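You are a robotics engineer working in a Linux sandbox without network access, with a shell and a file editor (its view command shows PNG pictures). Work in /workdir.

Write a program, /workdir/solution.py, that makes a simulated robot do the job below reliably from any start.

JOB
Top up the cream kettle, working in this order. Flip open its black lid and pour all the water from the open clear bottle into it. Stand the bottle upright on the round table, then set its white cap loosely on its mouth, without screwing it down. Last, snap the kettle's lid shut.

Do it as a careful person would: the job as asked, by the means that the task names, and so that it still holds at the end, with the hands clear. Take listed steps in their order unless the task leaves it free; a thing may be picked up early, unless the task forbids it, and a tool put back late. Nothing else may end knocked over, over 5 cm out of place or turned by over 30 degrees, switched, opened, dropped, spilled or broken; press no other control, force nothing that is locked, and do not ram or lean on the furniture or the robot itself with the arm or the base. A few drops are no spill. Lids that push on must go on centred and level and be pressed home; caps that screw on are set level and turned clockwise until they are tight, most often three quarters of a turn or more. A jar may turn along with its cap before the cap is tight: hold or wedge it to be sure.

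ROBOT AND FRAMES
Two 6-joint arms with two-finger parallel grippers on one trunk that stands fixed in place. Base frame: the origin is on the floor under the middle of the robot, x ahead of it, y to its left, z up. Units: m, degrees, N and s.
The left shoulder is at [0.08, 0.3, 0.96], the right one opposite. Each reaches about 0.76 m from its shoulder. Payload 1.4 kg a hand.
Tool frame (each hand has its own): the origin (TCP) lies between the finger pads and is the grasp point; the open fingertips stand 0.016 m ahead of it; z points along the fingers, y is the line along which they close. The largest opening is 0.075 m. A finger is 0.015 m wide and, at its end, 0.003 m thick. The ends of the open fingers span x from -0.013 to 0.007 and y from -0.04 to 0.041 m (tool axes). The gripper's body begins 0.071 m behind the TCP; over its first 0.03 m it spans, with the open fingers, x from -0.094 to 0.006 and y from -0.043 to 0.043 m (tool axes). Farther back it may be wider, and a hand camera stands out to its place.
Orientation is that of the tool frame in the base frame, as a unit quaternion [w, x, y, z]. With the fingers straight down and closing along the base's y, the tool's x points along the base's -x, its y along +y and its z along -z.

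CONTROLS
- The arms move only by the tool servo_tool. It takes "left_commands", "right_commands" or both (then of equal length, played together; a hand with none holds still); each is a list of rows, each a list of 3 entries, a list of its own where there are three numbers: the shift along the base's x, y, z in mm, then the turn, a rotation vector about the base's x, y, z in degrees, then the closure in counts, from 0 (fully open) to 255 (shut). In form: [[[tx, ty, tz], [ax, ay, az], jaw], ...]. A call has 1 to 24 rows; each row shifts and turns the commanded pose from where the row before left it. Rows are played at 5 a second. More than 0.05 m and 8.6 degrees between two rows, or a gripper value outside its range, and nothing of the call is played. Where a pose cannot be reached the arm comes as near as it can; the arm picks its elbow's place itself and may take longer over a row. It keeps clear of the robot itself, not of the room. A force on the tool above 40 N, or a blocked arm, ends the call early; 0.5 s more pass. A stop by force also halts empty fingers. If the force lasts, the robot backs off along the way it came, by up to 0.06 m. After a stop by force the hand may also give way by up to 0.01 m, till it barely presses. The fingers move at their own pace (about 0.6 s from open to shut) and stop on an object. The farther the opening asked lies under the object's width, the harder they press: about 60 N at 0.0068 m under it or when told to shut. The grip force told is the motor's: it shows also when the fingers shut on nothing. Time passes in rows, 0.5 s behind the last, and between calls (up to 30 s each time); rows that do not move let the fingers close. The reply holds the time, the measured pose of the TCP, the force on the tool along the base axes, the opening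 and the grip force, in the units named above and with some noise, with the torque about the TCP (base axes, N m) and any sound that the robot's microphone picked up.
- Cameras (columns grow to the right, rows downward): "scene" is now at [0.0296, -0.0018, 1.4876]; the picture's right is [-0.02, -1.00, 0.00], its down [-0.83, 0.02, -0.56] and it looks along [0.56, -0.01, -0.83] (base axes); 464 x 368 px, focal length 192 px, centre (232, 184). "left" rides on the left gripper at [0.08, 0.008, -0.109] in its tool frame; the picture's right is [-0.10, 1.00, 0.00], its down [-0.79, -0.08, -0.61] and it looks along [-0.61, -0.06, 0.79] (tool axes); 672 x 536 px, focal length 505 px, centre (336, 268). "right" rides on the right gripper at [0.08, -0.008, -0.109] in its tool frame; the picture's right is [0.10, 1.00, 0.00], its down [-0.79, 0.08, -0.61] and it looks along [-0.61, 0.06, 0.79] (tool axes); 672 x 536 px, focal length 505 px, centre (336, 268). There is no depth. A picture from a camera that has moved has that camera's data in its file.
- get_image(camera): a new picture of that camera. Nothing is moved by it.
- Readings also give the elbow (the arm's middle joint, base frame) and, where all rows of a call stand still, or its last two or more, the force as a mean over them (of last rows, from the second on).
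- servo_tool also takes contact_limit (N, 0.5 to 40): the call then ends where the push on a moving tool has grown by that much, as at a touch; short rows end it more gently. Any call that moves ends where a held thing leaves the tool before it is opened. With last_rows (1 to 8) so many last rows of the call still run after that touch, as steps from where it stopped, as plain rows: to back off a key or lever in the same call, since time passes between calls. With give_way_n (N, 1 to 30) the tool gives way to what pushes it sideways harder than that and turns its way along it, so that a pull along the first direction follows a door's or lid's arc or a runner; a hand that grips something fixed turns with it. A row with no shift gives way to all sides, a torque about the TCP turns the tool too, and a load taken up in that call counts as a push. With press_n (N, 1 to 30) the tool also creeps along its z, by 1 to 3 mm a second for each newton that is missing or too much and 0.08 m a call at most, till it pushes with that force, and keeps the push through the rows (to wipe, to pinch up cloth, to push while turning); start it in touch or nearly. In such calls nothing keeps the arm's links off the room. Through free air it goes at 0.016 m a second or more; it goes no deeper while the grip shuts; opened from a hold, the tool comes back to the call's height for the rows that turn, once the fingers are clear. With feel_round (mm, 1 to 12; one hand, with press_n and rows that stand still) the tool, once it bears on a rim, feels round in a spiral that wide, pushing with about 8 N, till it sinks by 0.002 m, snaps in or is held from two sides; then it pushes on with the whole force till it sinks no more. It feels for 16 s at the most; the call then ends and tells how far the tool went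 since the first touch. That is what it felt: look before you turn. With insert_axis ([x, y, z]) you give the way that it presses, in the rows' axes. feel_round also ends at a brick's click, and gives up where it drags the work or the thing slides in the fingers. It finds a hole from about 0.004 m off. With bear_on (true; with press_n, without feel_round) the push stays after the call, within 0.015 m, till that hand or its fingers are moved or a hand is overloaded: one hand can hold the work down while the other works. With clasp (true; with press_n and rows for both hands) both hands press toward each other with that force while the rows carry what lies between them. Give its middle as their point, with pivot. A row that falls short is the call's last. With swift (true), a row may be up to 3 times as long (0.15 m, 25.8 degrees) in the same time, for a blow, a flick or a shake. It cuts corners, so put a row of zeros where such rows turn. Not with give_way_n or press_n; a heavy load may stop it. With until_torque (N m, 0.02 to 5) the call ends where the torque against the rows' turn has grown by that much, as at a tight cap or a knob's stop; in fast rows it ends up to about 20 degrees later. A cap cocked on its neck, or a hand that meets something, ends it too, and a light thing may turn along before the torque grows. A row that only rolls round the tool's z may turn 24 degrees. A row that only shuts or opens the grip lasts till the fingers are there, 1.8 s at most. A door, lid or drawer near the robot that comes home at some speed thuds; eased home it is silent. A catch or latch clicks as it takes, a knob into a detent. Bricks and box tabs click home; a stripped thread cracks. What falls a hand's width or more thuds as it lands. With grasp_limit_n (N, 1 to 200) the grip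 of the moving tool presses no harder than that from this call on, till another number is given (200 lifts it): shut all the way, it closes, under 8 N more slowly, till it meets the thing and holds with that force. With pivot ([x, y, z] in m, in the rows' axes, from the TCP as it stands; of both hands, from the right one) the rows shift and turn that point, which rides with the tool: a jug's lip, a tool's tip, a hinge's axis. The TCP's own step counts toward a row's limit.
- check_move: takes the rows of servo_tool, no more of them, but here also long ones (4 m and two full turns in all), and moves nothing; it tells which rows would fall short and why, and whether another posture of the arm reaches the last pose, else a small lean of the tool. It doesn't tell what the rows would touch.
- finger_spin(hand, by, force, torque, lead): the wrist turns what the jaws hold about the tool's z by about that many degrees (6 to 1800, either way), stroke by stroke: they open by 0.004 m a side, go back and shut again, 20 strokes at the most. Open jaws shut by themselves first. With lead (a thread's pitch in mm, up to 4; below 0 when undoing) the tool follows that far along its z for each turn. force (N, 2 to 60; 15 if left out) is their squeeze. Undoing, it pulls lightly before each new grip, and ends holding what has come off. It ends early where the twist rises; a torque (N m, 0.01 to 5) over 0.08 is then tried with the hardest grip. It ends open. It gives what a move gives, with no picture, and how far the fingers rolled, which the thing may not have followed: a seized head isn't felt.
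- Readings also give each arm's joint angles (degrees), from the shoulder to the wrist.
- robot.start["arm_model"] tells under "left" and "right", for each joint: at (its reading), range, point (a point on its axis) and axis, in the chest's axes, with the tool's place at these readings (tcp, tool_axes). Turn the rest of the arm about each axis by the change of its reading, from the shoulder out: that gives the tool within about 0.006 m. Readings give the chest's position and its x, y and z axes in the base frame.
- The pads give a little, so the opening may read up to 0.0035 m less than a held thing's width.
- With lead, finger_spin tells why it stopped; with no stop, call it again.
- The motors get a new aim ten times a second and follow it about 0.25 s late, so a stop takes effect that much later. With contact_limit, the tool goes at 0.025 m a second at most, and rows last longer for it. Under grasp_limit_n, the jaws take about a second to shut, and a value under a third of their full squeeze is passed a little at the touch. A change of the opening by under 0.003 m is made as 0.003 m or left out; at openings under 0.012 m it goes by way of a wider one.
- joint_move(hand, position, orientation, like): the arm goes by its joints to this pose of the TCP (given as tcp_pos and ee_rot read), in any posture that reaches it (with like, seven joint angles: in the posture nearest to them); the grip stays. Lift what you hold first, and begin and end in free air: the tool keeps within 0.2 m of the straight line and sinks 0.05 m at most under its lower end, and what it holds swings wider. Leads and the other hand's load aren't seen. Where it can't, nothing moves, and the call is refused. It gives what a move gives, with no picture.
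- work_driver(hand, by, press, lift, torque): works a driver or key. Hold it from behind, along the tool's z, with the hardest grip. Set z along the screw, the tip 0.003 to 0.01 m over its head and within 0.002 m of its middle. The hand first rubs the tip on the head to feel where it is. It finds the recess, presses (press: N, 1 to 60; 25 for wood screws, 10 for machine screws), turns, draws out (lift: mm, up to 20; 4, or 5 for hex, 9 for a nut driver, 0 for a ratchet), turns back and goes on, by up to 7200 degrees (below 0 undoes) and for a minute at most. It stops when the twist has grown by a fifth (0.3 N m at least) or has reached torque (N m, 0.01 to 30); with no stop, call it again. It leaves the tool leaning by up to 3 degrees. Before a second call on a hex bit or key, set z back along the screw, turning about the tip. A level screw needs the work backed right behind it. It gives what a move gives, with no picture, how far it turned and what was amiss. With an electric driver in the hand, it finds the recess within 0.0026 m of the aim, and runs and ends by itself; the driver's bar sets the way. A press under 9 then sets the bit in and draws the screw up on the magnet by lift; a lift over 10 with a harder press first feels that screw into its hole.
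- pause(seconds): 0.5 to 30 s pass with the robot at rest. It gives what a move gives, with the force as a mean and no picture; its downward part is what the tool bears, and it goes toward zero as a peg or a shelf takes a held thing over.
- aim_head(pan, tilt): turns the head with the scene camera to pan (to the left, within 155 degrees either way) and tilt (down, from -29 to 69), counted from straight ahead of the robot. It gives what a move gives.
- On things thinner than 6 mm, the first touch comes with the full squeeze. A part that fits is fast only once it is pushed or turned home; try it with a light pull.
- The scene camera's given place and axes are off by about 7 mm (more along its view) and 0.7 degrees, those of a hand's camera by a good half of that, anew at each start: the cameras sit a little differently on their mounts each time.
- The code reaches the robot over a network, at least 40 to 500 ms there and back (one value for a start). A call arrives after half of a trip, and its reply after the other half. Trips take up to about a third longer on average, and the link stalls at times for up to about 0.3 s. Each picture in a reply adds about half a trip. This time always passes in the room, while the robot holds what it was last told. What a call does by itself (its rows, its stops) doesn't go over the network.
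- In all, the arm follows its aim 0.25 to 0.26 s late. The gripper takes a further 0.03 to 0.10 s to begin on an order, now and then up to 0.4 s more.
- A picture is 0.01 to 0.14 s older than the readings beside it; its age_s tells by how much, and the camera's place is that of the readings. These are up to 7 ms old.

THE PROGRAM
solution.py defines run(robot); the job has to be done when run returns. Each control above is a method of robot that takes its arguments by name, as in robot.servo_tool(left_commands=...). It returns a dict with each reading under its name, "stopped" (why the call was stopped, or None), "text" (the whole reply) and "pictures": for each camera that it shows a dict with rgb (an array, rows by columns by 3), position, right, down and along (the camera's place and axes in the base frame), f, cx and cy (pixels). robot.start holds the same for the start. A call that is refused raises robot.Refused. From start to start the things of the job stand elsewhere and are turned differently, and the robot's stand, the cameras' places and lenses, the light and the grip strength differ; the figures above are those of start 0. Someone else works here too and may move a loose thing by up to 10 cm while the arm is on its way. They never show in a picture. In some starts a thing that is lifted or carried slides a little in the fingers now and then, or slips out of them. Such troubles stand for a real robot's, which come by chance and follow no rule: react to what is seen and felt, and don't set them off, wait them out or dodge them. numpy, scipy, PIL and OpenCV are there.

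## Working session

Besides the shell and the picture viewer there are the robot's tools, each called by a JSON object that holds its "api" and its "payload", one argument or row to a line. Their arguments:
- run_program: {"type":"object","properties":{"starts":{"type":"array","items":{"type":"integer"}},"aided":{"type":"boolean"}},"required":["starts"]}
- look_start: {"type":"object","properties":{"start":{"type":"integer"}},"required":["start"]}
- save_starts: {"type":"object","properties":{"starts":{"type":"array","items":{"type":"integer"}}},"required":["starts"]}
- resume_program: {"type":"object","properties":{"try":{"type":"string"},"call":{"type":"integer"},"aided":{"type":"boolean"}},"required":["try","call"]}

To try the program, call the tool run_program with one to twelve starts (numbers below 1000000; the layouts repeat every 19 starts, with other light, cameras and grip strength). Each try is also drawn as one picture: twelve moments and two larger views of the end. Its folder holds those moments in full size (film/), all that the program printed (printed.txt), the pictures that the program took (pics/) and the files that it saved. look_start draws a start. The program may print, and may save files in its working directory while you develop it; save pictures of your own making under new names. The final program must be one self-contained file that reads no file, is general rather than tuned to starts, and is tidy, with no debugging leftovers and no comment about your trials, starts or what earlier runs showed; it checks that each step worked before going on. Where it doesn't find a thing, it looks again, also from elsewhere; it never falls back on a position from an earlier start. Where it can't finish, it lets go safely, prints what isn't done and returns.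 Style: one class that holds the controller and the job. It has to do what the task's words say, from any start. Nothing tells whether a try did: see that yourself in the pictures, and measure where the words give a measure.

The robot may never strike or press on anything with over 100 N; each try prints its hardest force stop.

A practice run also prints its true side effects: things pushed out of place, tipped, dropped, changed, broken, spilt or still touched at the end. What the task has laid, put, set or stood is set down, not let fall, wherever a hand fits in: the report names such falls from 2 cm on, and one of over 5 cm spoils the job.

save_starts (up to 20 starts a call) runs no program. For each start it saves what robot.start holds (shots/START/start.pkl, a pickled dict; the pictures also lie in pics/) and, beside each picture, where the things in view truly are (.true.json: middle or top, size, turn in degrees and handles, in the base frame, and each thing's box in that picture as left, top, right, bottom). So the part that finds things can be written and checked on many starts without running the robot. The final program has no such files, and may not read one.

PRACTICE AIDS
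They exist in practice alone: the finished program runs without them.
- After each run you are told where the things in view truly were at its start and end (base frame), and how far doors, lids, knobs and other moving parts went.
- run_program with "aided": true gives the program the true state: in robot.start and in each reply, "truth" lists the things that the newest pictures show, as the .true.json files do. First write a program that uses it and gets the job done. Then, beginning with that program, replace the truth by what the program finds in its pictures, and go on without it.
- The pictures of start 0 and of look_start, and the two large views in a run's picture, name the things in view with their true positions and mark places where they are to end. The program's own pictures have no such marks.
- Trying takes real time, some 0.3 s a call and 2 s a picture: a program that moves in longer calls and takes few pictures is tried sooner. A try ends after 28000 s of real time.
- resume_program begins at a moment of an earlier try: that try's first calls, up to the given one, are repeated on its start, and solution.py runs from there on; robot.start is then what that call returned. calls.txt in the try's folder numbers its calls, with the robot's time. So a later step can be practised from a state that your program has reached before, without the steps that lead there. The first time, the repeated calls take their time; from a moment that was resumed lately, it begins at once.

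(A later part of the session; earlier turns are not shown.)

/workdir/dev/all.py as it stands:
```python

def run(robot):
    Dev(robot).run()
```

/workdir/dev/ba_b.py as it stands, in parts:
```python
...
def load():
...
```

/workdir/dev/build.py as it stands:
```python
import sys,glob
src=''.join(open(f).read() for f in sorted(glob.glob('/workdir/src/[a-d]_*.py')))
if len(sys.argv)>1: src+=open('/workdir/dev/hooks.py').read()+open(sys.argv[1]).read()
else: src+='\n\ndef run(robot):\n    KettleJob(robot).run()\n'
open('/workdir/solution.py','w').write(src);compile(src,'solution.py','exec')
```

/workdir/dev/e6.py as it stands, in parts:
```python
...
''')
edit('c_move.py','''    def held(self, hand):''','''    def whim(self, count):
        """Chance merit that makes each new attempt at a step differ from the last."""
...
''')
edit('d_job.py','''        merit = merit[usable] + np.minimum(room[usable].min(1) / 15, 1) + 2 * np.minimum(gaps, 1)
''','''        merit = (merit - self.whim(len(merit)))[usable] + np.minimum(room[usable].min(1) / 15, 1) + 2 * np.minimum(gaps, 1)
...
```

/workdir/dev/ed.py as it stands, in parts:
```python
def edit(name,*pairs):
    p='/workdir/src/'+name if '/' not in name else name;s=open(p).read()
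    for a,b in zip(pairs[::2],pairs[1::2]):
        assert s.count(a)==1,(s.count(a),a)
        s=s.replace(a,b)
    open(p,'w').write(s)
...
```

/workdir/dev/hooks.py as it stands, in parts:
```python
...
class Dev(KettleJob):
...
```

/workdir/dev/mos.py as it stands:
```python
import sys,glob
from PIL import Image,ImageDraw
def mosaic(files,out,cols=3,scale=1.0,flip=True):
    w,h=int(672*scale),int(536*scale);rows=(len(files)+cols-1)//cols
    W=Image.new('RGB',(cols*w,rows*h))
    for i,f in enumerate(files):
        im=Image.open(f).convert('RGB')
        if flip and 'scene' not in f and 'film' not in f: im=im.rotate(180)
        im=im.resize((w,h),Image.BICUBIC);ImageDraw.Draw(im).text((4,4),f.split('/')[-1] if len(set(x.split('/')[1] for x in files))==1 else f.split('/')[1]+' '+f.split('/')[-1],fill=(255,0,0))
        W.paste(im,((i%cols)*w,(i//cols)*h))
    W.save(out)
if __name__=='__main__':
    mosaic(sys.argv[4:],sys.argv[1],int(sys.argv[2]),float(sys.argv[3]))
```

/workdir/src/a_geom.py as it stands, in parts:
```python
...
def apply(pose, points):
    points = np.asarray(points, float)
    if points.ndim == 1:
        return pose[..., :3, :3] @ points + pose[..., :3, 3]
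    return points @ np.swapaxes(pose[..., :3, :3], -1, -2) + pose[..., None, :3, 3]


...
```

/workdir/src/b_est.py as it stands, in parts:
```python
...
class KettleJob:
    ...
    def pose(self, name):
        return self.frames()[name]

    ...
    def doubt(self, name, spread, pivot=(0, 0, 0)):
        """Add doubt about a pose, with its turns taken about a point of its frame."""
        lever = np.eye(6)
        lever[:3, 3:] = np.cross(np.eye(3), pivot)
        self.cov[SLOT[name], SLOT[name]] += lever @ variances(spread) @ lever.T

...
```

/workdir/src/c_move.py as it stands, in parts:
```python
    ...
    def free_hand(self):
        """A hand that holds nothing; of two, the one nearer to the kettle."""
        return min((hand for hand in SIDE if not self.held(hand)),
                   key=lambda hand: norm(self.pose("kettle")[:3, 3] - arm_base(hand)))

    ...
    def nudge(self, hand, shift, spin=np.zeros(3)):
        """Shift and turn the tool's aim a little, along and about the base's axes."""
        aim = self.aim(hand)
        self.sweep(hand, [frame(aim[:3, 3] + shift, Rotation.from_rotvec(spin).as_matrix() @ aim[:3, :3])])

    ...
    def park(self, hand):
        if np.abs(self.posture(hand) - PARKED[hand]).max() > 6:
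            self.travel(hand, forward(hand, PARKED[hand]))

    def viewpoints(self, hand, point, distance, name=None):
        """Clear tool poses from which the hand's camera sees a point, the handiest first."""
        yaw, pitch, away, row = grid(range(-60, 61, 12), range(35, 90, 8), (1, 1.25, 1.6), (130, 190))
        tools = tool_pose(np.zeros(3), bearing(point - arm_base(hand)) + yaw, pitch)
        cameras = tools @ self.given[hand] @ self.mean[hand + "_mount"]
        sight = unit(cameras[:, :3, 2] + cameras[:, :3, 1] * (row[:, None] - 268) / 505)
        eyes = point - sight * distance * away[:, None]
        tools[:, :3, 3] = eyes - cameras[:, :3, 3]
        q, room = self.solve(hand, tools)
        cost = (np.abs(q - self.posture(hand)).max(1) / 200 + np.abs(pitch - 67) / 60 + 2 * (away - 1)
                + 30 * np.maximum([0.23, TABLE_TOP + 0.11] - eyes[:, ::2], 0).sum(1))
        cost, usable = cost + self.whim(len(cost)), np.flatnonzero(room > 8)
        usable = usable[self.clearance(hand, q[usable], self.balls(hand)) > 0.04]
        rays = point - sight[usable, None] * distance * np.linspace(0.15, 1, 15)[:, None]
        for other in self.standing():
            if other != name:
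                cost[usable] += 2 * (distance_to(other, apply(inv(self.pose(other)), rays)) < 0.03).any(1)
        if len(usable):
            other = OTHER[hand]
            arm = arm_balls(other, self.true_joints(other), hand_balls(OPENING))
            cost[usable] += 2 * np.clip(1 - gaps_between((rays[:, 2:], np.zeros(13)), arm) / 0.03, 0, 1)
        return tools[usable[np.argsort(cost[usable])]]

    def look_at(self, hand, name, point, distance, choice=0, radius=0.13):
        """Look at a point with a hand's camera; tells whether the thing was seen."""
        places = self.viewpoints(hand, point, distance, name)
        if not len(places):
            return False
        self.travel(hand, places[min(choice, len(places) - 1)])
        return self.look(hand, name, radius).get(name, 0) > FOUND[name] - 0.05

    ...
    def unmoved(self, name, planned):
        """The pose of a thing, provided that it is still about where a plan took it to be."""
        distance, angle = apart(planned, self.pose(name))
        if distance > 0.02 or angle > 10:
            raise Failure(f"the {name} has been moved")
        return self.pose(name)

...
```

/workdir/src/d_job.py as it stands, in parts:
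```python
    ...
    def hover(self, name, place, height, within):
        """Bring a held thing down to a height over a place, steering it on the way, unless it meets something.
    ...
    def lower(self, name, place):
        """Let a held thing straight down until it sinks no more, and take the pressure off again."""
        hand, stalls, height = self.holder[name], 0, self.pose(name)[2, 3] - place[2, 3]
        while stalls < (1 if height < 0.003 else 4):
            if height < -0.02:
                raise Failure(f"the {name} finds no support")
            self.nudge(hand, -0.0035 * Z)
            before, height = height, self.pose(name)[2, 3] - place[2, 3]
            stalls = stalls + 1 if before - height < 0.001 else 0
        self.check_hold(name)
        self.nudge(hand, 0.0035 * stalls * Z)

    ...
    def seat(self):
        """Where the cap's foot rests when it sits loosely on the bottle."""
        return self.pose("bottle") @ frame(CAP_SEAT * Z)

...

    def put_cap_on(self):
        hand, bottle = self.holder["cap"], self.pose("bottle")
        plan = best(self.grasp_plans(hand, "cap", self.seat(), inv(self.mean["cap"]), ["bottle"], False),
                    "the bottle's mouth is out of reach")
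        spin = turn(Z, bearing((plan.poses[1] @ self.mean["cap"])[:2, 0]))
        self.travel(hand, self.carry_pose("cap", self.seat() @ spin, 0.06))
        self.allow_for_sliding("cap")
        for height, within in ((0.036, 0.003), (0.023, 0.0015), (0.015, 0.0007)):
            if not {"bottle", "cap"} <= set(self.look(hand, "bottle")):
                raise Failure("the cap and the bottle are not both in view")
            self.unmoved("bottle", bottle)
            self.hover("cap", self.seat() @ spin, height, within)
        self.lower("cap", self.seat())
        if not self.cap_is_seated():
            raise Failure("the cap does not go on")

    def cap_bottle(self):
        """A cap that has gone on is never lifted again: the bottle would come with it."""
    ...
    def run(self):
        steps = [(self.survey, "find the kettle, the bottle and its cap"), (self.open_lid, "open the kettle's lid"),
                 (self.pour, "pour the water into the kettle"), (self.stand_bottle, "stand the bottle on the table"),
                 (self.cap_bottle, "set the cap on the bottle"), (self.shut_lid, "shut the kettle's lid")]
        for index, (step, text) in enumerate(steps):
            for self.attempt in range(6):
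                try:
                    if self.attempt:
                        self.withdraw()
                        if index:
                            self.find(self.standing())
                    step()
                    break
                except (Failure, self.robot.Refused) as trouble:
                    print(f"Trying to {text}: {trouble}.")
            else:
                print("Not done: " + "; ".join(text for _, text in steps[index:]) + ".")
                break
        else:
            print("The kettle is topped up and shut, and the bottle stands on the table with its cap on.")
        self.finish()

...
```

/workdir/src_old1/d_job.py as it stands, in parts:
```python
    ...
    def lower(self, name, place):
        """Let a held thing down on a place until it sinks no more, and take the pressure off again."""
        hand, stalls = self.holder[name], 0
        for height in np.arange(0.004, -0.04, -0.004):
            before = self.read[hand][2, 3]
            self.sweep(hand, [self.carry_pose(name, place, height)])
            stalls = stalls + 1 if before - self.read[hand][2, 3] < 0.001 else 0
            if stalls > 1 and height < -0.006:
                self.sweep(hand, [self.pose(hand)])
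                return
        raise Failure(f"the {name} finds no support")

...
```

```bash
cd /workdir/dev; cat ed.py; python3 - <<'E'
from ed import *
edit('c_move.py','''    def viewpoints(self, hand, point, distance, name=None):
        """Clear tool poses from which the hand's camera sees a point, the handiest first."""
''','''    def viewpoints(self, hand, point, distance, name, across):
        """Clear tool poses from which the hand's camera sees a point, best across a direction; the handiest first."""
''','''+ np.abs(pitch - 67) / 60 + 2 * (away - 1)
''','''+ np.abs(pitch - 67) / 60 + 2 * (away - 1) + 2 * np.abs(sight @ across)
''','''def look_at(self, hand, name, point, distance, choice=0, radius=0.13):''','''def look_at(self, hand, name, point, distance, choice=0, radius=0.13, across=np.zeros(3)):''',
'''self.viewpoints(hand, point, distance, name)''','''self.viewpoints(hand, point, distance, name, across)''')
edit('d_job.py','''            self.unmoved("bottle", bottle)
            self.hover("cap", self.seat() @ spin, height, within)
''','''            if height < 0.02:
                self.watch_cap()
            self.unmoved("bottle", bottle)
            self.hover("cap", self.seat() @ spin, height, within)
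''','''    def put_cap_on(self):
''','''    def watch_cap(self):
        """The hand's own camera tells the cap's distance poorly, so the free hand's looks from the side."""
        watcher, cap = self.free_hand(), self.pose("cap")
        self.doubt("cap", (2.5, 0, 1.5, 0, 0, 0))
        self.look_at(watcher, "bottle", apply(cap, -0.02 * Z), 0.24, across=cap[:3, 0])
        self.park(watcher)

    def put_cap_on(self):
''')
E
cat > res.py <<'E'

def run(robot):
    import glob
    p=np.array(robot.start['right_tcp_pos']);best_=None
    for f in glob.glob('/workdir/runs/%s_*/state_*.pkl'%RUN):
        d=pickle.load(open(f,'rb'));e=abs(d['state']['clock']-robot.start['clock'])+100*norm(np.array(d['state']['right_tcp_pos'])-p)+100*norm(np.array(d['state']['left_tcp_pos'])-robot.start['left_tcp_pos'])
        if best_ is None or e<best_[0]: best_=e,f
    print(best_)
    j=Dev(robot,best_[1][14:-4])
    STEPS(j)
E
cat > r1.py <<'E'
RUN='024'
def STEPS(j):
    j.cap_bottle()
E
cat r1.py res.py > cur.py; python3 build.py cur.py; grep -n "^13[2-6]\|^ *13[2-6]" ../runs/024_start1/calls.txt | cut -c1-100
```

```text
def edit(name,*pairs):
    p='/workdir/src/'+name if '/' not in name else name;s=open(p).read()
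    for a,b in zip(pairs[::2],pairs[1::2]):
        assert s.count(a)==1,(s.count(a),a)
        s=s.replace(a,b)
    open(p,'w').write(s)
def method(name,meth,new):
    import re
    p='/workdir/src/'+name;s=open(p).read()
    m=re.search(r'^    def '+meth+r'\(.*?(?=^    def |^    # ---|^    @|\Z)',s,re.S|re.M);assert m,meth
    tail='\n' if m.end()<len(s) and new else ''
    open(p,'w').write(s[:m.start()]+new.lstrip('\n')+tail+s[m.end():])
132:132 260.8 s servo_tool
133:133 260.9 s get_image
134:134 263.7 s servo_tool
135:135 267.8 s servo_tool
136:136 268.0 s get_image
```

{"api": "resume_program", "payload": {
  "try": "024_start1",
  "call": 134,
  "aided": true
}}

```text
start 1: the program ran to its end; ended at 302 s after 25 calls; force stops 0; side effects: none; picture: runs/025_start1/film.png
truly, at the start (base frame, m): kettle lid middle [0.552, 0.07, 0.919], turned to -0.0 degrees (shut 0.0, open 82.0); berry squeeze bottle middle [0.668, -0.191, 0.807], turned -146.0 degrees; kettle middle [0.561, 0.097, 0.818], turned 74.0 degrees; second bistro table top top [0.63, -0.05, 0.72], turned 0.0 degrees; berry squeeze bottle cap middle [0.429, -0.17, 0.745], turned 0.0 degrees
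truly, at the end (base frame, m): kettle lid middle [0.567, 0.118, 0.976], turned to 81.8 degrees (shut 0.0, open 82.0); berry squeeze bottle middle [0.598, -0.171, 0.807], turned -134.0 degrees; kettle middle [0.561, 0.097, 0.818], turned 74.0 degrees; second bistro table top top [0.63, -0.05, 0.72], turned 0.0 degrees; berry squeeze bottle cap middle [0.598, -0.171, 0.911], turned -6.0 degrees; kettle switch middle [0.66, 0.093, 0.742], turned to 0.0 degrees (shut 0.0, open 14.0)
truly, parts that move: kettle lid turns from 0 (shut) to 82 (open) degrees: -0 at the start, -0 to 82 on the way, 81.8 at the end; kettle switch turns from 0 (shut) to 14 (open) degrees: 0 at the start, 0 to 0 on the way, 0 at the end
(np.float64(0.054494897427832464), '/workdir/runs/024_start1/state_pick_cap134.pkl')
```

{"api": "resume_program", "payload": {
  "try": "024_start8",
  "call": 120,
  "aided": true
}}

```text
start 8: the program crashed; ended at 261 s after 22 calls; force stops 0; side effects: berry squeeze/cap is still touched; picture: runs/026_start8/film.png
truly, at the start (base frame, m): kettle lid middle [0.685, 0.154, 0.919], turned to -0.0 degrees (shut 0.0, open 82.0); berry squeeze bottle middle [0.528, 0.024, 0.807], turned 24.0 degrees; kettle middle [0.684, 0.126, 0.818], turned -92.0 degrees; second bistro table top top [0.53, 0.05, 0.72], turned 0.0 degrees; berry squeeze bottle cap middle [0.475, -0.07, 0.745], turned 0.0 degrees; kettle switch middle [0.586, 0.106, 0.742], turned to -0.0 degrees (shut 0.0, open 14.0)
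truly, at the end (base frame, m): kettle lid middle [0.683, 0.104, 0.976], turned to 81.8 degrees (shut 0.0, open 82.0); berry squeeze bottle middle [0.617, -0.1, 0.808], turned 45.0 degrees; kettle middle [0.684, 0.125, 0.818], turned -92.0 degrees; second bistro table top top [0.53, 0.05, 0.72], turned 0.0 degrees; berry squeeze bottle cap middle [0.621, -0.1, 0.92], turned -9.0 degrees; kettle switch middle [0.586, 0.105, 0.742], turned to 0.0 degrees (shut 0.0, open 14.0)
truly, parts that move: kettle lid turns from 0 (shut) to 82 (open) degrees: -0 at the start, -0 to 82 on the way, 81.8 at the end; kettle switch turns from 0 (shut) to 14 (open) degrees: -0 at the start, -0 to -0 on the way, 0 at the end
(np.float64(0.09867225852570444), '/workdir/runs/024_start8/state_pick_cap120.pkl')
Traceback (most recent call last):
  File "solution.py", line 1680, in run
    STEPS(j)
    ~~~~~^^^
  File "solution.py", line 1670, in STEPS
    j.cap_bottle()
    ~~~~~~~~~~~~^^
  File "solution.py", line 1640, in f
    try: r=getattr(KettleJob,name)(s,*a,**k)
           ~~~~~~~~~~~~~~~~~~~~~~~^^^^^^^^^^
  File "solution.py", line 1518, in cap_bottle
    self.put_cap_on()
    ~~~~~~~~~~~~~~~^^
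  File "solution.py", line 1511, in put_cap_on
    raise Failure("the cap does not go on")
<run_path>.Failure: the cap does not go on
```

{"api": "resume_program", "payload": {
  "try": "024_start2",
  "call": 121,
  "aided": true
}}

```text
start 2: the program ran to its end; ended at 318 s after 27 calls; force stops 0; side effects: none; picture: runs/027_start2/film.png
truly, at the start (base frame, m): kettle lid middle [0.505, 0.128, 0.919], turned to -0.0 degrees (shut 0.0, open 82.0); berry squeeze bottle middle [0.606, -0.153, 0.807], turned 36.0 degrees; kettle middle [0.504, 0.156, 0.818], turned 93.0 degrees; second bistro table top top [0.53, -0.05, 0.72], turned 0.0 degrees; berry squeeze bottle cap middle [0.434, -0.17, 0.745], turned 0.0 degrees; kettle switch middle [0.6, 0.185, 0.742], turned to -0.0 degrees (shut 0.0, open 14.0)
truly, at the end (base frame, m): kettle lid middle [0.503, 0.178, 0.976], turned to 81.8 degrees (shut 0.0, open 82.0); berry squeeze bottle middle [0.356, -0.014, 0.807], turned 89.0 degrees; kettle middle [0.504, 0.157, 0.818], turned 93.0 degrees; second bistro table top top [0.53, -0.05, 0.72], turned 0.0 degrees; berry squeeze bottle cap middle [0.356, -0.014, 0.911], turned 25.0 degrees
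truly, parts that move: kettle lid turns from 0 (shut) to 82 (open) degrees: -0 at the start, -0 to 82 on the way, 81.8 at the end; kettle switch turns from 0 (shut) to 14 (open) degrees: -0 at the start, -0 to -0 on the way, 0 at the end
(np.float64(0.05162277660168892), '/workdir/runs/024_start2/state_pick_cap121.pkl')
```

```bash
cd /workdir; for r in 025_start1 026_start8 027_start2; do echo == $r; cut -c1-220 runs/$r/trace.txt; done; python3 dev/mos.py /tmp/m.png 3 0.8 runs/025_start1/ov_*left.jpg runs/026_start8/ov_*left.jpg runs/027_start2/ov_*left.jpg
```

```text
== 025_start1
>> cap_bottle
   seat [-170.21    -4.127 -114.305] 0.15605620129748451 False
#135 t268.4 servo_tool right n16 p[ 0.592 -0.163  0.971] F[-12.2  -2.2  -5.1] T[ 0.05 -0.06  0.02] w0.0535 g11.0   
#136 pic right
   look right ('bottle',) table:0.81 kettle:0.84 cap:0.63 bottle:0.46 | jump right 4.2/0.2 cap 4.2/0.2 | err kettle[-5.  3.  0.] bottle[-6.  3.  0.] cap[-5.  4. -1.] lid 82.0 81.8
#137 t270.4 servo_tool right n4 p[ 0.597 -0.167  0.965] F[-0.5  0.5  1.7] T[ 0.03  0.04 -0.05] w0.0535 g10.1   
   cap at [-0.255  1.869 56.127] 0.7
#138 t271.9 servo_tool right n4 p[ 0.598 -0.169  0.952] F[-0.6  0.9  1.7] T[ 0.1   0.05 -0.03] w0.0535 g11.1   
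   cap at [ 0.576 -0.528 42.997] 0.1
#139 t273.1 servo_tool right n3 p[ 0.598 -0.169  0.949] F[5.4 1.3 2.4] T[ 0.01  0.09 -0.05] w0.0535 g10.7   
   cap at [ 1.179 -0.449 40.403] 0.2
#140 t274.3 servo_tool right n3 p[ 0.597 -0.169  0.941] F[2.5 0.9 1. ] T[ 0.01  0.05 -0.01] w0.0535 g11.4   
   cap at [-0.761 -0.536 32.381] 0.7
#141 pic right
   look right ('bottle',) table:0.84 kettle:0.70 cap:0.58 bottle:0.70 | jump | err kettle[-5.  3.  0.] bottle[-6.  3.  0.] cap[-5.  4.  0.] lid 82.0 81.8
#142 t276.1 servo_tool right n3 p[ 0.595 -0.169  0.927] F[6.3 0.8 1.2] T[0.03 0.07 0.01] w0.0535 g11.1   
   cap at [-2.428 -1.313 18.577] 1.3
#143 t277.3 servo_tool right n3 p[ 0.598 -0.169  0.927] F[9.6 3.8 1.3] T[0.01 0.1  0.  ] w0.0535 g11.0   
   cap at [ 0.87  -0.589 18.578] 0.6
#144 pic right
   look right ('bottle',) table:0.82 kettle:0.52 cap:0.65 bottle:0.71 | jump | err kettle[-5.  3.  0.] bottle[-6.  3.  0.] cap[-5.  4.  1.] lid 82.0 81.8
#145 t281.7 servo_tool left n15 p[ 0.504 -0.047  0.98 ] F[-6.1  4.7 -1.6] T[0.04 0.03 0.04] w0.0749 g0.0   
#146 pic left
   look left ('bottle', 0.13) table:0.82 cap:0.46 bottle:0.77 | jump left 2.8/0.2 | err kettle[-4.  3.  0.] bottle[-6.  3.  0.] cap[-4.  3.  1.] lid 82.0 81.8
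#147 t286.2 servo_tool left n16 p[0.371 0.376 1.096] F[ 0.5 -0.4 -0.8] T[ 0.   -0.11  0.01] w0.0749 g0.0   
#148 t287.4 servo_tool right n3 p[ 0.598 -0.168  0.925] F[6.3 2.1 1.8] T[0.03 0.05 0.04] w0.0535 g11.2   
   cap at [ 0.377 -0.148 15.747] 0.3
#149 t288.6 servo_tool right n3 p[ 0.598 -0.168  0.922] F[5.8 1.5 0.4] T[-0.02  0.05  0.01] w0.0535 g10.7   
   cap at [ 0.418 -0.862 13.375] 0.3
#150 t289.9 servo_tool right n3 p[ 0.598 -0.168  0.918] F[5.6 0.6 1.8] T[-0.01  0.08  0.  ] w0.0535 g11.3   
   cap at [-0.233 -0.913  9.413] 0.3
#151 t291.1 servo_tool right n3 p[ 0.598 -0.168  0.916] F[6.3 1.6 2.4] T[ 0.02  0.07 -0.01] w0.0535 g11.4   
   cap at [-0.106 -0.645  6.859] 0.2
#152 t292.3 servo_tool right n3 p[ 0.598 -0.169  0.913] F[5.9 1.1 1. ] T[0.01 0.05 0.04] w0.0535 g12.0   
   cap at [-0.059 -1.054  4.175] 0.2
#153 t293.6 servo_tool right n3 p[ 0.598 -0.168  0.909] F[7.  2.1 1.2] T[-0.01  0.1   0.01] w0.0535 g11.1   
   cap at [ 0.217 -0.887  0.802] 0.2
#154 t294.8 servo_tool right n3 p[ 0.598 -0.168  0.909] F[6.4 2.2 1.7] T[-0.01  0.13  0.04] w0.0535 g11.4   
   cap at [ 0.154 -0.683  0.59 ] 0.2
#155 t296.1 servo_tool right n3 p[ 0.598 -0.168  0.909] F[4.9 0.3 0.5] T[0.07 0.03 0.01] w0.0535 g11.4   
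   cap at [ 0.135 -0.984  0.696] 0.2
   seat [ 0.135 -0.984  0.696] 0.23459208308128854 True
#156 t297.3 servo_tool right n2 p[ 0.598 -0.169  0.909] F[0.8 0.3 0.4] T[-0.01 -0.01  0.03] w0.0746 g0.0   
#157 t299.7 servo_tool right n9 p[ 0.56  -0.179  0.972] F[ 0.5  1.4 -2. ] T[ 0.03 -0.05 -0.02] w0.0746 g0.0   
#158 t301.4 servo_tool right n5 p[ 0.561 -0.201  0.962] F[-13.   -1.5  -4. ] T[-0.05 -0.08 -0.12] w0.0746 g0.1   
#159 pic right
   look right ('cap', 0.13) table:0.82 kettle:0.77 bottle:0.84 cap:0.53 | jump right 5.2/0.6 cap 2.0/0.4 | err kettle[-5.  3.  0.] bottle[-2.  6.  0.] cap[-3.  5. -1.] lid 82.0 81.8
   seat [-1.109 -0.827 -0.685] 0.5025837281255521 True
<< cap_bottle  81.4s
== cap_bottle159 after call 159
== 026_start8
>> cap_bottle
   seat [-144.701   26.438 -115.495] 0.3202811926752959 False
#121 t232.3 servo_tool right n16 p[ 0.607 -0.096  0.965] F[ 0.4  0.  -0.5] T[ 0.02 -0.02  0.03] w0.0538 g13.1   
#122 pic right
   look right ('bottle',) kettle:0.82 cap:0.75 lid:0.69 bottle:0.54 | jump right 3.7/0.3 cap 3.8/0.5 | err kettle[-4.  7.  0.] bottle[-2.  6.  0.] cap[-2.  6.  0.] lid 82.0 81.8
#123 t234.6 servo_tool right n4 p[ 0.612 -0.103  0.957] F[5.9 2.5 2.6] T[-0.02  0.11 -0.03] w0.0538 g12.6   
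   cap at [ 0.066  0.708 55.704] 0.7
#124 t236.0 servo_tool right n4 p[ 0.612 -0.104  0.946] F[-1.2  0.   1.2] T[-0.01  0.03  0.06] w0.0538 g12.6   
   cap at [-0.219 -0.326 44.341] 0.2
#125 t237.2 servo_tool right n3 p[ 0.612 -0.106  0.94 ] F[-0.5  0.4  1. ] T[ 0.    0.05 -0.01] w0.0538 g12.5   
   cap at [-0.342 -2.557 38.21 ] 0.2
#126 pic right
   look right ('bottle',) kettle:0.75 cap:0.61 lid:0.80 bottle:0.60 | jump | err kettle[-4.  7.  0.] bottle[-2.  6.  0.] cap[-2.  7.  1.] lid 82.0 81.8
#127 t239.1 servo_tool right n3 p[ 0.612 -0.104  0.931] F[-1.4  0.1  0.2] T[-0.01  0.06  0.04] w0.0538 g12.7   
   cap at [-0.389 -0.244 29.563] 0.2
#128 t240.3 servo_tool right n3 p[ 0.611 -0.104  0.926] F[-1.8 -0.8  0.4] T[-0.03  0.03  0.03] w0.0538 g12.7   
   cap at [-0.781 -0.675 24.049] 0.3
#129 pic right
   look right ('bottle',) kettle:0.76 cap:0.59 lid:0.85 bottle:0.74 | jump right 1.9/0.1 cap 2.0/0.1 | err kettle[-4.  7.  0.] bottle[-2.  6.  0.] cap[-2.  7.  1.] lid 82.0 81.8
#130 t244.5 servo_tool left n14 p[0.542 0.027 0.956] F[-8.5  3.6 -2.2] T[0.04 0.04 0.04] w0.0751 g0.0   
#131 pic left
   look left ('bottle', 0.13) table:0.89 kettle:0.99 cap:0.65 bottle:0.77 | jump left 2.3/0.1 | err kettle[-4.  7.  0.] bottle[-2.  6.  0.] cap[-2.  7.  1.] lid 82.0 81.8
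#132 t248.5 servo_tool left n14 p[0.371 0.378 1.096] F[5.6 0.6 4.2] T[-0.04  0.04 -0.04] w0.0751 g0.1   
#133 t249.7 servo_tool right n3 p[ 0.613 -0.103  0.926] F[1.3 0.8 1.3] T[0.   0.07 0.01] w0.0538 g12.5   
   cap at [ 1.286 -0.604 23.652] 0.2
#134 t250.9 servo_tool right n3 p[ 0.613 -0.103  0.92 ] F[ 0.6 -0.3  2.2] T[-0.01  0.1   0.01] w0.0538 g12.8   
   cap at [ 1.808 -0.451 18.35 ] 0.2
#135 t252.1 servo_tool right n3 p[ 0.612 -0.103  0.916] F[1.5 0.5 0.9] T[ 0.    0.09 -0.01] w0.0538 g12.5   
   cap at [ 0.584 -0.536 13.722] 0.1
#136 t253.3 servo_tool right n3 p[ 0.61  -0.102  0.912] F[3.2 1.1 1.5] T[0.   0.05 0.05] w0.0538 g12.7   
   cap at [-1.496 -0.304  9.776] 0.5
#137 t254.4 servo_tool right n3 p[ 0.612 -0.102  0.913] F[1.3 0.  0.4] T[ 0.02  0.03 -0.01] w0.0538 g12.6   
   cap at [ 0.521  0.011 10.721] 0.1
#138 t255.6 servo_tool right n3 p[ 0.613 -0.101  0.912] F[0.1 0.4 1.1] T[-0.03  0.07 -0.01] w0.0538 g12.8   
   cap at [ 1.537  0.644 10.081] 0.3
#139 t256.8 servo_tool right n3 p[ 0.616 -0.1    0.912] F[5.1 0.8 2.4] T[-0.02  0.04  0.04] w0.0538 g13.1   
   cap at [4.802 2.02  9.816] 1.1
#140 t258.0 servo_tool right n3 p[ 0.619 -0.099  0.913] F[6.3 2.3 4.9] T[-0.05  0.09  0.01] w0.0538 g13.3   
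      lag 14.1 mm 2.3 deg [ 6.402  2.438 12.381] q [20. 49. 59. 33. -0. -1.] dq [-0.  -0.6 -0.6 -1.1  0.3 -0.3]
   cap at [ 8.398  2.994 11.063] 2.1
#141 t259.2 servo_tool right n3 p[ 0.621 -0.098  0.912] F[9.1 1.9 5. ] T[-0.05  0.13  0.03] w0.0538 g12.4   
      lag 17.9 mm 2.8 deg [ 8.188  3.533 15.485] q [20. 49. 60. 32. -0. -1.] dq [-0.  -0.7 -0.9 -1.3  0.3 -0.2]
   cap at [10.338  4.151 10.748] 2.6
#142 t260.6 servo_tool right n4 p[ 0.614 -0.101  0.911] F[ 0.3 -0.1  0. ] T[ 0.04 -0.02  0.03] w0.0538 g13.1   
   cap at [2.881 1.276 9.181] 0.8
   seat [2.881 1.276 9.181] 0.7636819338414469 False
!! cap_bottle Failure('the cap does not go on')
== 027_start2
>> cap_bottle
   seat [  81.616 -153.499 -115.094] 0.6260223673888012 False
#122 t274.6 servo_tool right n17 p[ 0.355 -0.028  0.962] F[-2.6 -3.7 -2.2] T[-0.03 -0.01  0.01] w0.0542 g9.7   
#123 pic right
   look right ('bottle',) table:0.72 kettle:0.70 cap:0.49 lid:0.85 bottle:0.58 | jump right 1.9/0.3 cap 1.6/1.4 | err kettle[6. 7. 0.] bottle[8. 7. 0.] cap[8. 7. 1.] lid 82.0 81.8
#124 t277.7 servo_tool right n4 p[ 0.356 -0.025  0.952] F[-1.2 -2.2  0.4] T[-0.11  0.04 -0.03] w0.0542 g9.3   
   cap at [ 1.723  0.013 49.814] 0.7
#125 t279.2 servo_tool right n3 p[ 0.354 -0.026  0.94 ] F[1.9 1.6 1.6] T[-0.06  0.02 -0.01] w0.0542 g10.0   
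   cap at [-0.818 -0.863 38.139] 0.9
#126 pic right
   look right ('bottle',) table:0.74 kettle:0.73 cap:0.49 lid:0.85 bottle:0.50 | jump | err kettle[6. 8. 0.] bottle[8. 7. 0.] cap[ 7.  6. -0.] lid 82.0 81.8
#127 t281.8 servo_tool right n3 p[ 0.354 -0.024  0.932] F[2.6 2.1 1. ] T[-0.02 -0.01 -0.03] w0.0542 g9.7   
   cap at [-0.656  0.581 30.444] 0.2
#128 t283.3 servo_tool right n3 p[ 0.354 -0.024  0.93 ] F[1.5 0.3 1.2] T[0.   0.05 0.  ] w0.0542 g9.1   
   cap at [-0.718  0.429 28.06 ] 0.1
#129 t284.8 servo_tool right n3 p[ 0.355 -0.024  0.929] F[0.9 0.8 2.1] T[-0.05  0.05 -0.02] w0.0542 g9.5   
   cap at [ 0.14   0.59  27.671] 0.4
#130 t286.3 servo_tool right n3 p[ 0.355 -0.025  0.927] F[0.6 1.2 1.3] T[-0.04  0.02 -0.01] w0.0542 g9.2   
   cap at [ 0.659 -0.206 25.276] 0.4
#131 pic right
   look right ('bottle',) table:0.76 kettle:0.72 cap:0.52 lid:0.83 bottle:0.63 | jump right 2.7/0.2 cap 2.7/0.2 | err kettle[6. 8. 0.] bottle[8. 7. 0.] cap[7. 7. 1.] lid 82.0 81.8
#132 t291.2 servo_tool left n14 p[0.307 0.138 0.951] F[0.3 0.1 0.6] T[0.08 0.15 0.06] w0.0749 g0.1   
#133 pic left
   look left ('bottle', 0.13) table:0.65 cap:0.65 bottle:0.78 | jump left 3.6/0.3 | err kettle[6. 8. 0.] bottle[7. 7. 0.] cap[7. 7. 0.] lid 82.0 81.8
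#134 t296.0 servo_tool left n14 p[0.362 0.37  1.096] F[-3.  -2.4 -5.3] T[ 0.   -0.04 -0.06] w0.0749 g0.0   
#135 t297.5 servo_tool right n3 p[ 0.355 -0.026  0.922] F[1.6 0.7 1.1] T[-0.04  0.03 -0.04] w0.0542 g9.8   
   cap at [-0.224  0.835 20.788] 0.2
#136 t299.0 servo_tool right n3 p[ 0.354 -0.027  0.918] F[0.5 0.4 1. ] T[-0.02  0.04  0.02] w0.0542 g9.8   
   cap at [-0.247 -0.173 16.691] 0.2
#137 t300.5 servo_tool right n3 p[ 0.354 -0.026  0.915] F[0.9 0.7 1.5] T[-0.03  0.03  0.  ] w0.0542 g9.9   
   cap at [-0.211  0.361 14.067] 0.3
#138 t302.1 servo_tool right n3 p[ 0.354 -0.026  0.912] F[-1.  -0.1  2.2] T[-0.06  0.04  0.03] w0.0542 g9.2   
   cap at [-0.149  0.788 10.932] 0.5
#139 t303.6 servo_tool right n3 p[ 0.355 -0.026  0.908] F[0.6 0.1 1.5] T[-0.01  0.07  0.03] w0.0542 g9.7   
   cap at [-0.023  1.19   7.56 ] 0.5
#140 t305.1 servo_tool right n3 p[ 0.355 -0.025  0.906] F[ 0.3 -0.5  0.8] T[-0.03  0.02  0.01] w0.0542 g9.9   
   cap at [0.102 1.587 5.486] 0.5
#141 t306.6 servo_tool right n3 p[ 0.355 -0.026  0.903] F[0.7 0.3 0.8] T[-0.04  0.05  0.01] w0.0542 g10.2   
   cap at [0.159 0.752 2.218] 0.5
#142 t308.1 servo_tool right n3 p[ 0.356 -0.025  0.901] F[0.1 1.8 2.9] T[-0.08  0.13  0.01] w0.0542 g9.4   
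   cap at [2.068 2.052 0.225] 0.7
#143 t309.6 servo_tool right n3 p[ 0.358 -0.023  0.9  ] F[0.6 0.7 3.5] T[-0.04  0.13  0.01] w0.0542 g9.6   
   cap at [ 4.079  3.764 -0.156] 1.5
#144 t311.1 servo_tool right n3 p[ 0.358 -0.023  0.901] F[1.3 1.9 1.8] T[0.02 0.03 0.02] w0.0542 g9.7   
   cap at [4.078 3.887 0.067] 1.5
   seat [4.078 3.887 0.067] 1.4617166309797962 True
#145 t312.7 servo_tool right n2 p[ 0.358 -0.023  0.9  ] F[1.2 1.5 0.6] T[ 0.06 -0.04  0.  ] w0.0749 g0.1   
#146 t315.6 servo_tool right n10 p[ 0.336 -0.046  0.97 ] F[-0.7 -0.4 -3.8] T[ 0.05 -0.07  0.  ] w0.0749 g0.0   
#147 t317.1 servo_tool right n3 p[ 0.33  -0.05   0.971] F[-5.2 -4.4 -2.4] T[ 0.08 -0.08  0.06] w0.0749 g0.1   
#148 pic right
   look right ('cap', 0.13) table:0.76 kettle:0.74 lid:0.86 cap:0.56 | jump right 1.6/0.2 cap 1.0/1.1 | err kettle[6. 8. 0.] bottle[3. 3. 0.] cap[ 8.  7. -1.] lid 82.0 81.8
   seat [ 4.365  4.26  -0.719] 0.36102176024570676 True
<< cap_bottle  114.5s
== cap_bottle148 after call 148
```

View /tmp/m.png

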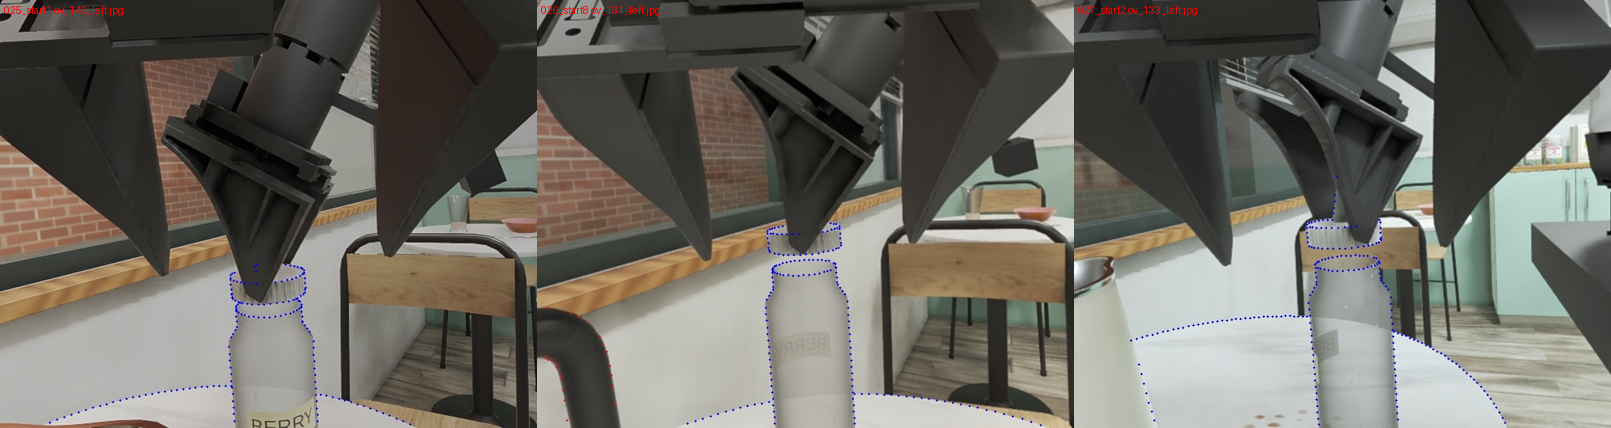

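```bash
cd /workdir/dev; python3 - <<'E'
from ed import *
edit('d_job.py','''            self.nudge(hand, -0.0035 * Z)
''','''            aside = (place - self.pose(name))[:2, 3] * (height > 0.011)
            self.nudge(hand, [*0.7 * aside, -0.0035])
''','''"""Let a held thing straight down until it sinks no more, and take the pressure off again."""''','''"""Let a held thing down on a place until it sinks no more, and take the pressure off again."""''',
'''((0.036, 0.003), (0.023, 0.0015), (0.015, 0.0007))''','''((0.04, 0.003), (0.027, 0.0015), (0.018, 0.001))''',
'''for self.attempt in range(6):''','''for self.attempt in range(8):''')
E
python3 build.py all.py
```

```text
(no output)
```

{"api": "run_program", "payload": {
  "starts": [30,31,32,34,35,36,37,27,20,21],
  "aided": true
}}

```text
start 30: the program ran to its end; ended at 367 s after 193 calls; force stops 0; side effects: none; picture: runs/028_start30/film.png
truly, at the start (base frame, m): kettle lid middle [0.614, 0.05, 0.919], turned to -0.0 degrees (shut 0.0, open 82.0); berry squeeze bottle middle [0.43, -0.082, 0.807], turned 117.0 degrees; kettle middle [0.625, 0.024, 0.818], turned -66.0 degrees; second bistro table top top [0.53, -0.05, 0.72], turned 0.0 degrees; berry squeeze bottle cap middle [0.458, -0.17, 0.745], turned 0.0 degrees; kettle switch middle [0.547, -0.037, 0.742], turned to -0.0 degrees (shut 0.0, open 14.0)
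truly, at the end (base frame, m): kettle lid middle [0.614, 0.05, 0.919], turned to -0.0 degrees (shut 0.0, open 82.0); berry squeeze bottle middle [0.382, -0.016, 0.807], turned 100.0 degrees; kettle middle [0.625, 0.024, 0.818], turned -66.0 degrees; second bistro table top top [0.53, -0.05, 0.72], turned 0.0 degrees; berry squeeze bottle cap middle [0.382, -0.016, 0.911], turned 28.0 degrees
truly, parts that move: kettle lid turns from 0 (shut) to 82 (open) degrees: -0 at the start, -0 to 81.9 on the way, -0 at the end; kettle switch turns from 0 (shut) to 14 (open) degrees: -0 at the start, -0 to -0 on the way, 0 at the end
Trying to set the cap on the bottle: the cap does not go on.
The kettle is topped up and shut, and the bottle stands on the table with its cap on.

start 31: the program ran to its end; ended at 432 s after 213 calls; force stops 0; side effects: none; picture: runs/028_start31/film.png
truly, at the start (base frame, m): kettle lid middle [0.602, 0.181, 0.919], turned to -0.0 degrees (shut 0.0, open 82.0); berry squeeze bottle middle [0.728, -0.192, 0.807], turned 76.0 degrees; kettle middle [0.625, 0.164, 0.818], turned -34.0 degrees; second bistro table top top [0.58, 0.0, 0.72], turned 0.0 degrees; berry squeeze bottle cap middle [0.526, -0.12, 0.745], turned 0.0 degrees; kettle switch middle [0.591, 0.071, 0.742], turned to -0.0 degrees (shut 0.0, open 14.0)
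truly, at the end (base frame, m): kettle lid middle [0.602, 0.181, 0.919], turned to -0.0 degrees (shut 0.0, open 82.0); berry squeeze bottle middle [0.431, 0.024, 0.807], turned 122.0 degrees; kettle middle [0.625, 0.164, 0.818], turned -34.0 degrees; second bistro table top top [0.58, 0.0, 0.72], turned 0.0 degrees; berry squeeze bottle cap middle [0.431, 0.024, 0.911], turned 20.0 degrees
truly, parts that move: kettle lid turns from 0 (shut) to 82 (open) degrees: -0 at the start, -0 to 82 on the way, -0 at the end; kettle switch turns from 0 (shut) to 14 (open) degrees: -0 at the start, -0 to -0 on the way, 0 at the end
Trying to open the kettle's lid: the kettle has been moved.
Trying to pour the water into the kettle: the right hand was stopped (stopped in row 11 (right hand): the held thing left the tool; the commanded pose is now the measured one).
The kettle is topped up and shut, and the bottle stands on the table with its cap on.

start 32: the program ran to its end; ended at 349 s after 184 calls; force stops 0; side effects: none; picture: runs/028_start32/film.png
truly, at the start (base frame, m): kettle lid middle [0.654, 0.029, 0.919], turned to -0.0 degrees (shut 0.0, open 82.0); berry squeeze bottle middle [0.415, -0.26, 0.807], turned 101.0 degrees; kettle middle [0.681, 0.037, 0.818], turned 16.0 degrees; second bistro table top top [0.53, -0.05, 0.72], turned 0.0 degrees; berry squeeze bottle cap middle [0.407, -0.17, 0.745], turned 0.0 degrees
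truly, at the end (base frame, m): kettle lid middle [0.654, 0.028, 0.919], turned to -0.0 degrees (shut 0.0, open 82.0); berry squeeze bottle middle [0.443, 0.013, 0.807], turned 120.0 degrees; kettle middle [0.681, 0.036, 0.818], turned 17.0 degrees; second bistro table top top [0.53, -0.05, 0.72], turned 0.0 degrees; berry squeeze bottle cap middle [0.443, 0.013, 0.911], turned 17.0 degrees
truly, parts that move: kettle lid turns from 0 (shut) to 82 (open) degrees: -0 at the start, -0 to 81.9 on the way, -0 at the end; kettle switch turns from 0 (shut) to 14 (open) degrees: -0 at the start, -0 to -0 on the way, 0 at the end
Trying to pour the water into the kettle: the bottle has been moved.
The kettle is topped up and shut, and the bottle stands on the table with its cap on.

start 34: the program ran to its end; ended at 292 s after 156 calls; force stops 0; side effects: none; picture: runs/028_start34/film.png
truly, at the start (base frame, m): kettle lid middle [0.643, 0.081, 0.919], turned to -0.0 degrees (shut 0.0, open 82.0); berry squeeze bottle middle [0.487, 0.008, 0.807], turned -157.0 degrees; kettle middle [0.648, 0.053, 0.818], turned -79.0 degrees; second bistro table top top [0.58, 0.0, 0.72], turned 0.0 degrees; berry squeeze bottle cap middle [0.49, -0.12, 0.745], turned 0.0 degrees
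truly, at the end (base frame, m): kettle lid middle [0.644, 0.079, 0.919], turned to -0.0 degrees (shut 0.0, open 82.0); berry squeeze bottle middle [0.402, 0.033, 0.807], turned -176.0 degrees; kettle middle [0.648, 0.052, 0.818], turned -81.0 degrees; second bistro table top top [0.58, 0.0, 0.72], turned 0.0 degrees; berry squeeze bottle cap middle [0.402, 0.033, 0.911], turned 19.0 degrees
truly, parts that move: kettle lid turns from 0 (shut) to 82 (open) degrees: -0 at the start, -0 to 82 on the way, -0 at the end; kettle switch turns from 0 (shut) to 14 (open) degrees: -0 at the start, -0 to -0 on the way, 0 at the end
The kettle is topped up and shut, and the bottle stands on the table with its cap on.

start 35: the program ran to its end; ended at 329 s after 178 calls; force stops 0; side effects: none; picture: runs/028_start35/film.png
truly, at the start (base frame, m): kettle lid middle [0.549, 0.206, 0.919], turned to -0.0 degrees (shut 0.0, open 82.0); berry squeeze bottle middle [0.544, 0.052, 0.807], turned 24.0 degrees; kettle middle [0.577, 0.208, 0.818], turned 5.0 degrees; second bistro table top top [0.58, 0.0, 0.72], turned 0.0 degrees; berry squeeze bottle cap middle [0.42, -0.018, 0.745], turned 0.0 degrees; kettle switch middle [0.609, 0.113, 0.742], turned to -0.0 degrees (shut 0.0, open 14.0)
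truly, at the end (base frame, m): kettle lid middle [0.549, 0.206, 0.919], turned to -0.0 degrees (shut 0.0, open 82.0); berry squeeze bottle middle [0.554, -0.054, 0.807], turned -17.0 degrees; kettle middle [0.577, 0.208, 0.818], turned 5.0 degrees; second bistro table top top [0.58, 0.0, 0.72], turned 0.0 degrees; berry squeeze bottle cap middle [0.554, -0.054, 0.911], turned -12.0 degrees
truly, parts that move: kettle lid turns from 0 (shut) to 82 (open) degrees: -0 at the start, -0 to 82 on the way, -0 at the end; kettle switch turns from 0 (shut) to 14 (open) degrees: -0 at the start, -0 to -0 on the way, 0 at the end
The kettle is topped up and shut, and the bottle stands on the table with its cap on.

start 36: the program ran to its end; ended at 465 s after 213 calls; force stops 0; side effects: none; picture: runs/028_start36/film.png
truly, at the start (base frame, m): kettle lid middle [0.554, 0.084, 0.919], turned to -0.0 degrees (shut 0.0, open 82.0); berry squeeze bottle middle [0.721, -0.138, 0.807], turned 152.0 degrees; kettle middle [0.555, 0.056, 0.818], turned -86.0 degrees; second bistro table top top [0.53, 0.0, 0.72], turned 0.0 degrees; berry squeeze bottle cap middle [0.496, -0.12, 0.745], turned 0.0 degrees; kettle switch middle [0.46, 0.026, 0.742], turned to -0.0 degrees (shut 0.0, open 14.0)
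truly, at the end (base frame, m): kettle lid middle [0.556, 0.081, 0.919], turned to -0.0 degrees (shut 0.0, open 82.0); berry squeeze bottle middle [0.351, -0.03, 0.807], turned -149.0 degrees; kettle middle [0.556, 0.053, 0.818], turned -89.0 degrees; second bistro table top top [0.53, 0.0, 0.72], turned 0.0 degrees; berry squeeze bottle cap middle [0.351, -0.03, 0.911], turned 17.0 degrees
truly, parts that move: kettle lid turns from 0 (shut) to 82 (open) degrees: -0 at the start, -0 to 82 on the way, -0 at the end; kettle switch turns from 0 (shut) to 14 (open) degrees: -0 at the start, -0 to -0 on the way, 0 at the end
Trying to pour the water into the kettle: the right hand has no clear way.
Trying to pour the water into the kettle: the right hand cannot pour from this grasp.
The kettle is topped up and shut, and the bottle stands on the table with its cap on.

start 37: the program ran to its end; ended at 321 s after 166 calls; force stops 0; side effects: none; picture: runs/028_start37/film.png
truly, at the start (base frame, m): kettle lid middle [0.528, 0.141, 0.919], turned to -0.0 degrees (shut 0.0, open 82.0); berry squeeze bottle middle [0.582, -0.02, 0.807], turned 134.0 degrees; kettle middle [0.523, 0.169, 0.818], turned 102.0 degrees; second bistro table top top [0.58, 0.0, 0.72], turned 0.0 degrees; berry squeeze bottle cap middle [0.42, -0.046, 0.745], turned 0.0 degrees; kettle switch middle [0.612, 0.212, 0.742], turned to -0.0 degrees (shut 0.0, open 14.0)
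truly, at the end (base frame, m): kettle lid middle [0.528, 0.141, 0.919], turned to -0.0 degrees (shut 0.0, open 82.0); berry squeeze bottle middle [0.556, -0.152, 0.807], turned 98.0 degrees; kettle middle [0.523, 0.169, 0.818], turned 102.0 degrees; second bistro table top top [0.58, 0.0, 0.72], turned 0.0 degrees; berry squeeze bottle cap middle [0.556, -0.152, 0.911], turned -18.0 degrees
truly, parts that move: kettle lid turns from 0 (shut) to 82 (open) degrees: -0 at the start, -0 to 82 on the way, -0 at the end; kettle switch turns from 0 (shut) to 14 (open) degrees: -0 at the start, -0 to -0 on the way, 0 at the end
The kettle is topped up and shut, and the bottle stands on the table with its cap on.

start 27: the program ran to its end; ended at 340 s after 197 calls; force stops 0; side effects: none; picture: runs/028_start27/film.png
truly, at the start (base frame, m): kettle lid middle [0.685, 0.154, 0.919], turned to -0.0 degrees (shut 0.0, open 82.0); berry squeeze bottle middle [0.528, 0.024, 0.807], turned 24.0 degrees; kettle middle [0.684, 0.126, 0.818], turned -92.0 degrees; second bistro table top top [0.53, 0.05, 0.72], turned 0.0 degrees; berry squeeze bottle cap middle [0.475, -0.07, 0.745], turned 0.0 degrees; kettle switch middle [0.586, 0.106, 0.742], turned to -0.0 degrees (shut 0.0, open 14.0)
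truly, at the end (base frame, m): kettle lid middle [0.685, 0.153, 0.919], turned to -0.0 degrees (shut 0.0, open 82.0); berry squeeze bottle middle [0.419, 0.083, 0.807], turned 7.0 degrees; kettle middle [0.684, 0.125, 0.818], turned -92.0 degrees; second bistro table top top [0.53, 0.05, 0.72], turned 0.0 degrees; berry squeeze bottle cap middle [0.419, 0.083, 0.911], turned 25.0 degrees
truly, parts that move: kettle lid turns from 0 (shut) to 82 (open) degrees: -0 at the start, -0 to 82 on the way, -0 at the end; kettle switch turns from 0 (shut) to 14 (open) degrees: -0 at the start, -0 to -0 on the way, 0 at the end
Trying to set the cap on the bottle: the cap does not go on.
The kettle is topped up and shut, and the bottle stands on the table with its cap on.

start 20: the program ran to its end; ended at 296 s after 160 calls; force stops 0; side effects: none; picture: runs/028_start20/film.png
truly, at the start (base frame, m): kettle lid middle [0.552, 0.07, 0.919], turned to -0.0 degrees (shut 0.0, open 82.0); berry squeeze bottle middle [0.668, -0.191, 0.807], turned -146.0 degrees; kettle middle [0.561, 0.097, 0.818], turned 74.0 degrees; second bistro table top top [0.63, -0.05, 0.72], turned 0.0 degrees; berry squeeze bottle cap middle [0.429, -0.17, 0.745], turned 0.0 degrees
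truly, at the end (base frame, m): kettle lid middle [0.553, 0.071, 0.919], turned to -0.0 degrees (shut 0.0, open 82.0); berry squeeze bottle middle [0.6, -0.171, 0.807], turned -133.0 degrees; kettle middle [0.561, 0.098, 0.818], turned 75.0 degrees; second bistro table top top [0.63, -0.05, 0.72], turned 0.0 degrees; berry squeeze bottle cap middle [0.6, -0.171, 0.911], turned -13.0 degrees
truly, parts that move: kettle lid turns from 0 (shut) to 82 (open) degrees: -0 at the start, -0 to 82 on the way, -0 at the end; kettle switch turns from 0 (shut) to 14 (open) degrees: -0 at the start, -0 to -0 on the way, 0 at the end
The kettle is topped up and shut, and the bottle stands on the table with its cap on.

start 21: the program ran to its end; ended at 310 s after 164 calls; force stops 0; side effects: none; picture: runs/028_start21/film.png
truly, at the start (base frame, m): kettle lid middle [0.505, 0.128, 0.919], turned to -0.0 degrees (shut 0.0, open 82.0); berry squeeze bottle middle [0.606, -0.153, 0.807], turned 36.0 degrees; kettle middle [0.504, 0.156, 0.818], turned 93.0 degrees; second bistro table top top [0.53, -0.05, 0.72], turned 0.0 degrees; berry squeeze bottle cap middle [0.434, -0.17, 0.745], turned 0.0 degrees; kettle switch middle [0.6, 0.185, 0.742], turned to -0.0 degrees (shut 0.0, open 14.0)
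truly, at the end (base frame, m): kettle lid middle [0.505, 0.129, 0.919], turned to -0.0 degrees (shut 0.0, open 82.0); berry squeeze bottle middle [0.357, -0.017, 0.807], turned 79.0 degrees; kettle middle [0.505, 0.157, 0.818], turned 93.0 degrees; second bistro table top top [0.53, -0.05, 0.72], turned 0.0 degrees; berry squeeze bottle cap middle [0.357, -0.017, 0.911], turned 23.0 degrees
truly, parts that move: kettle lid turns from 0 (shut) to 82 (open) degrees: -0 at the start, -0 to 82 on the way, -0 at the end; kettle switch turns from 0 (shut) to 14 (open) degrees: -0 at the start, -0 to -0 on the way, 0 at the end
The kettle is topped up and shut, and the bottle stands on the table with its cap on.
```

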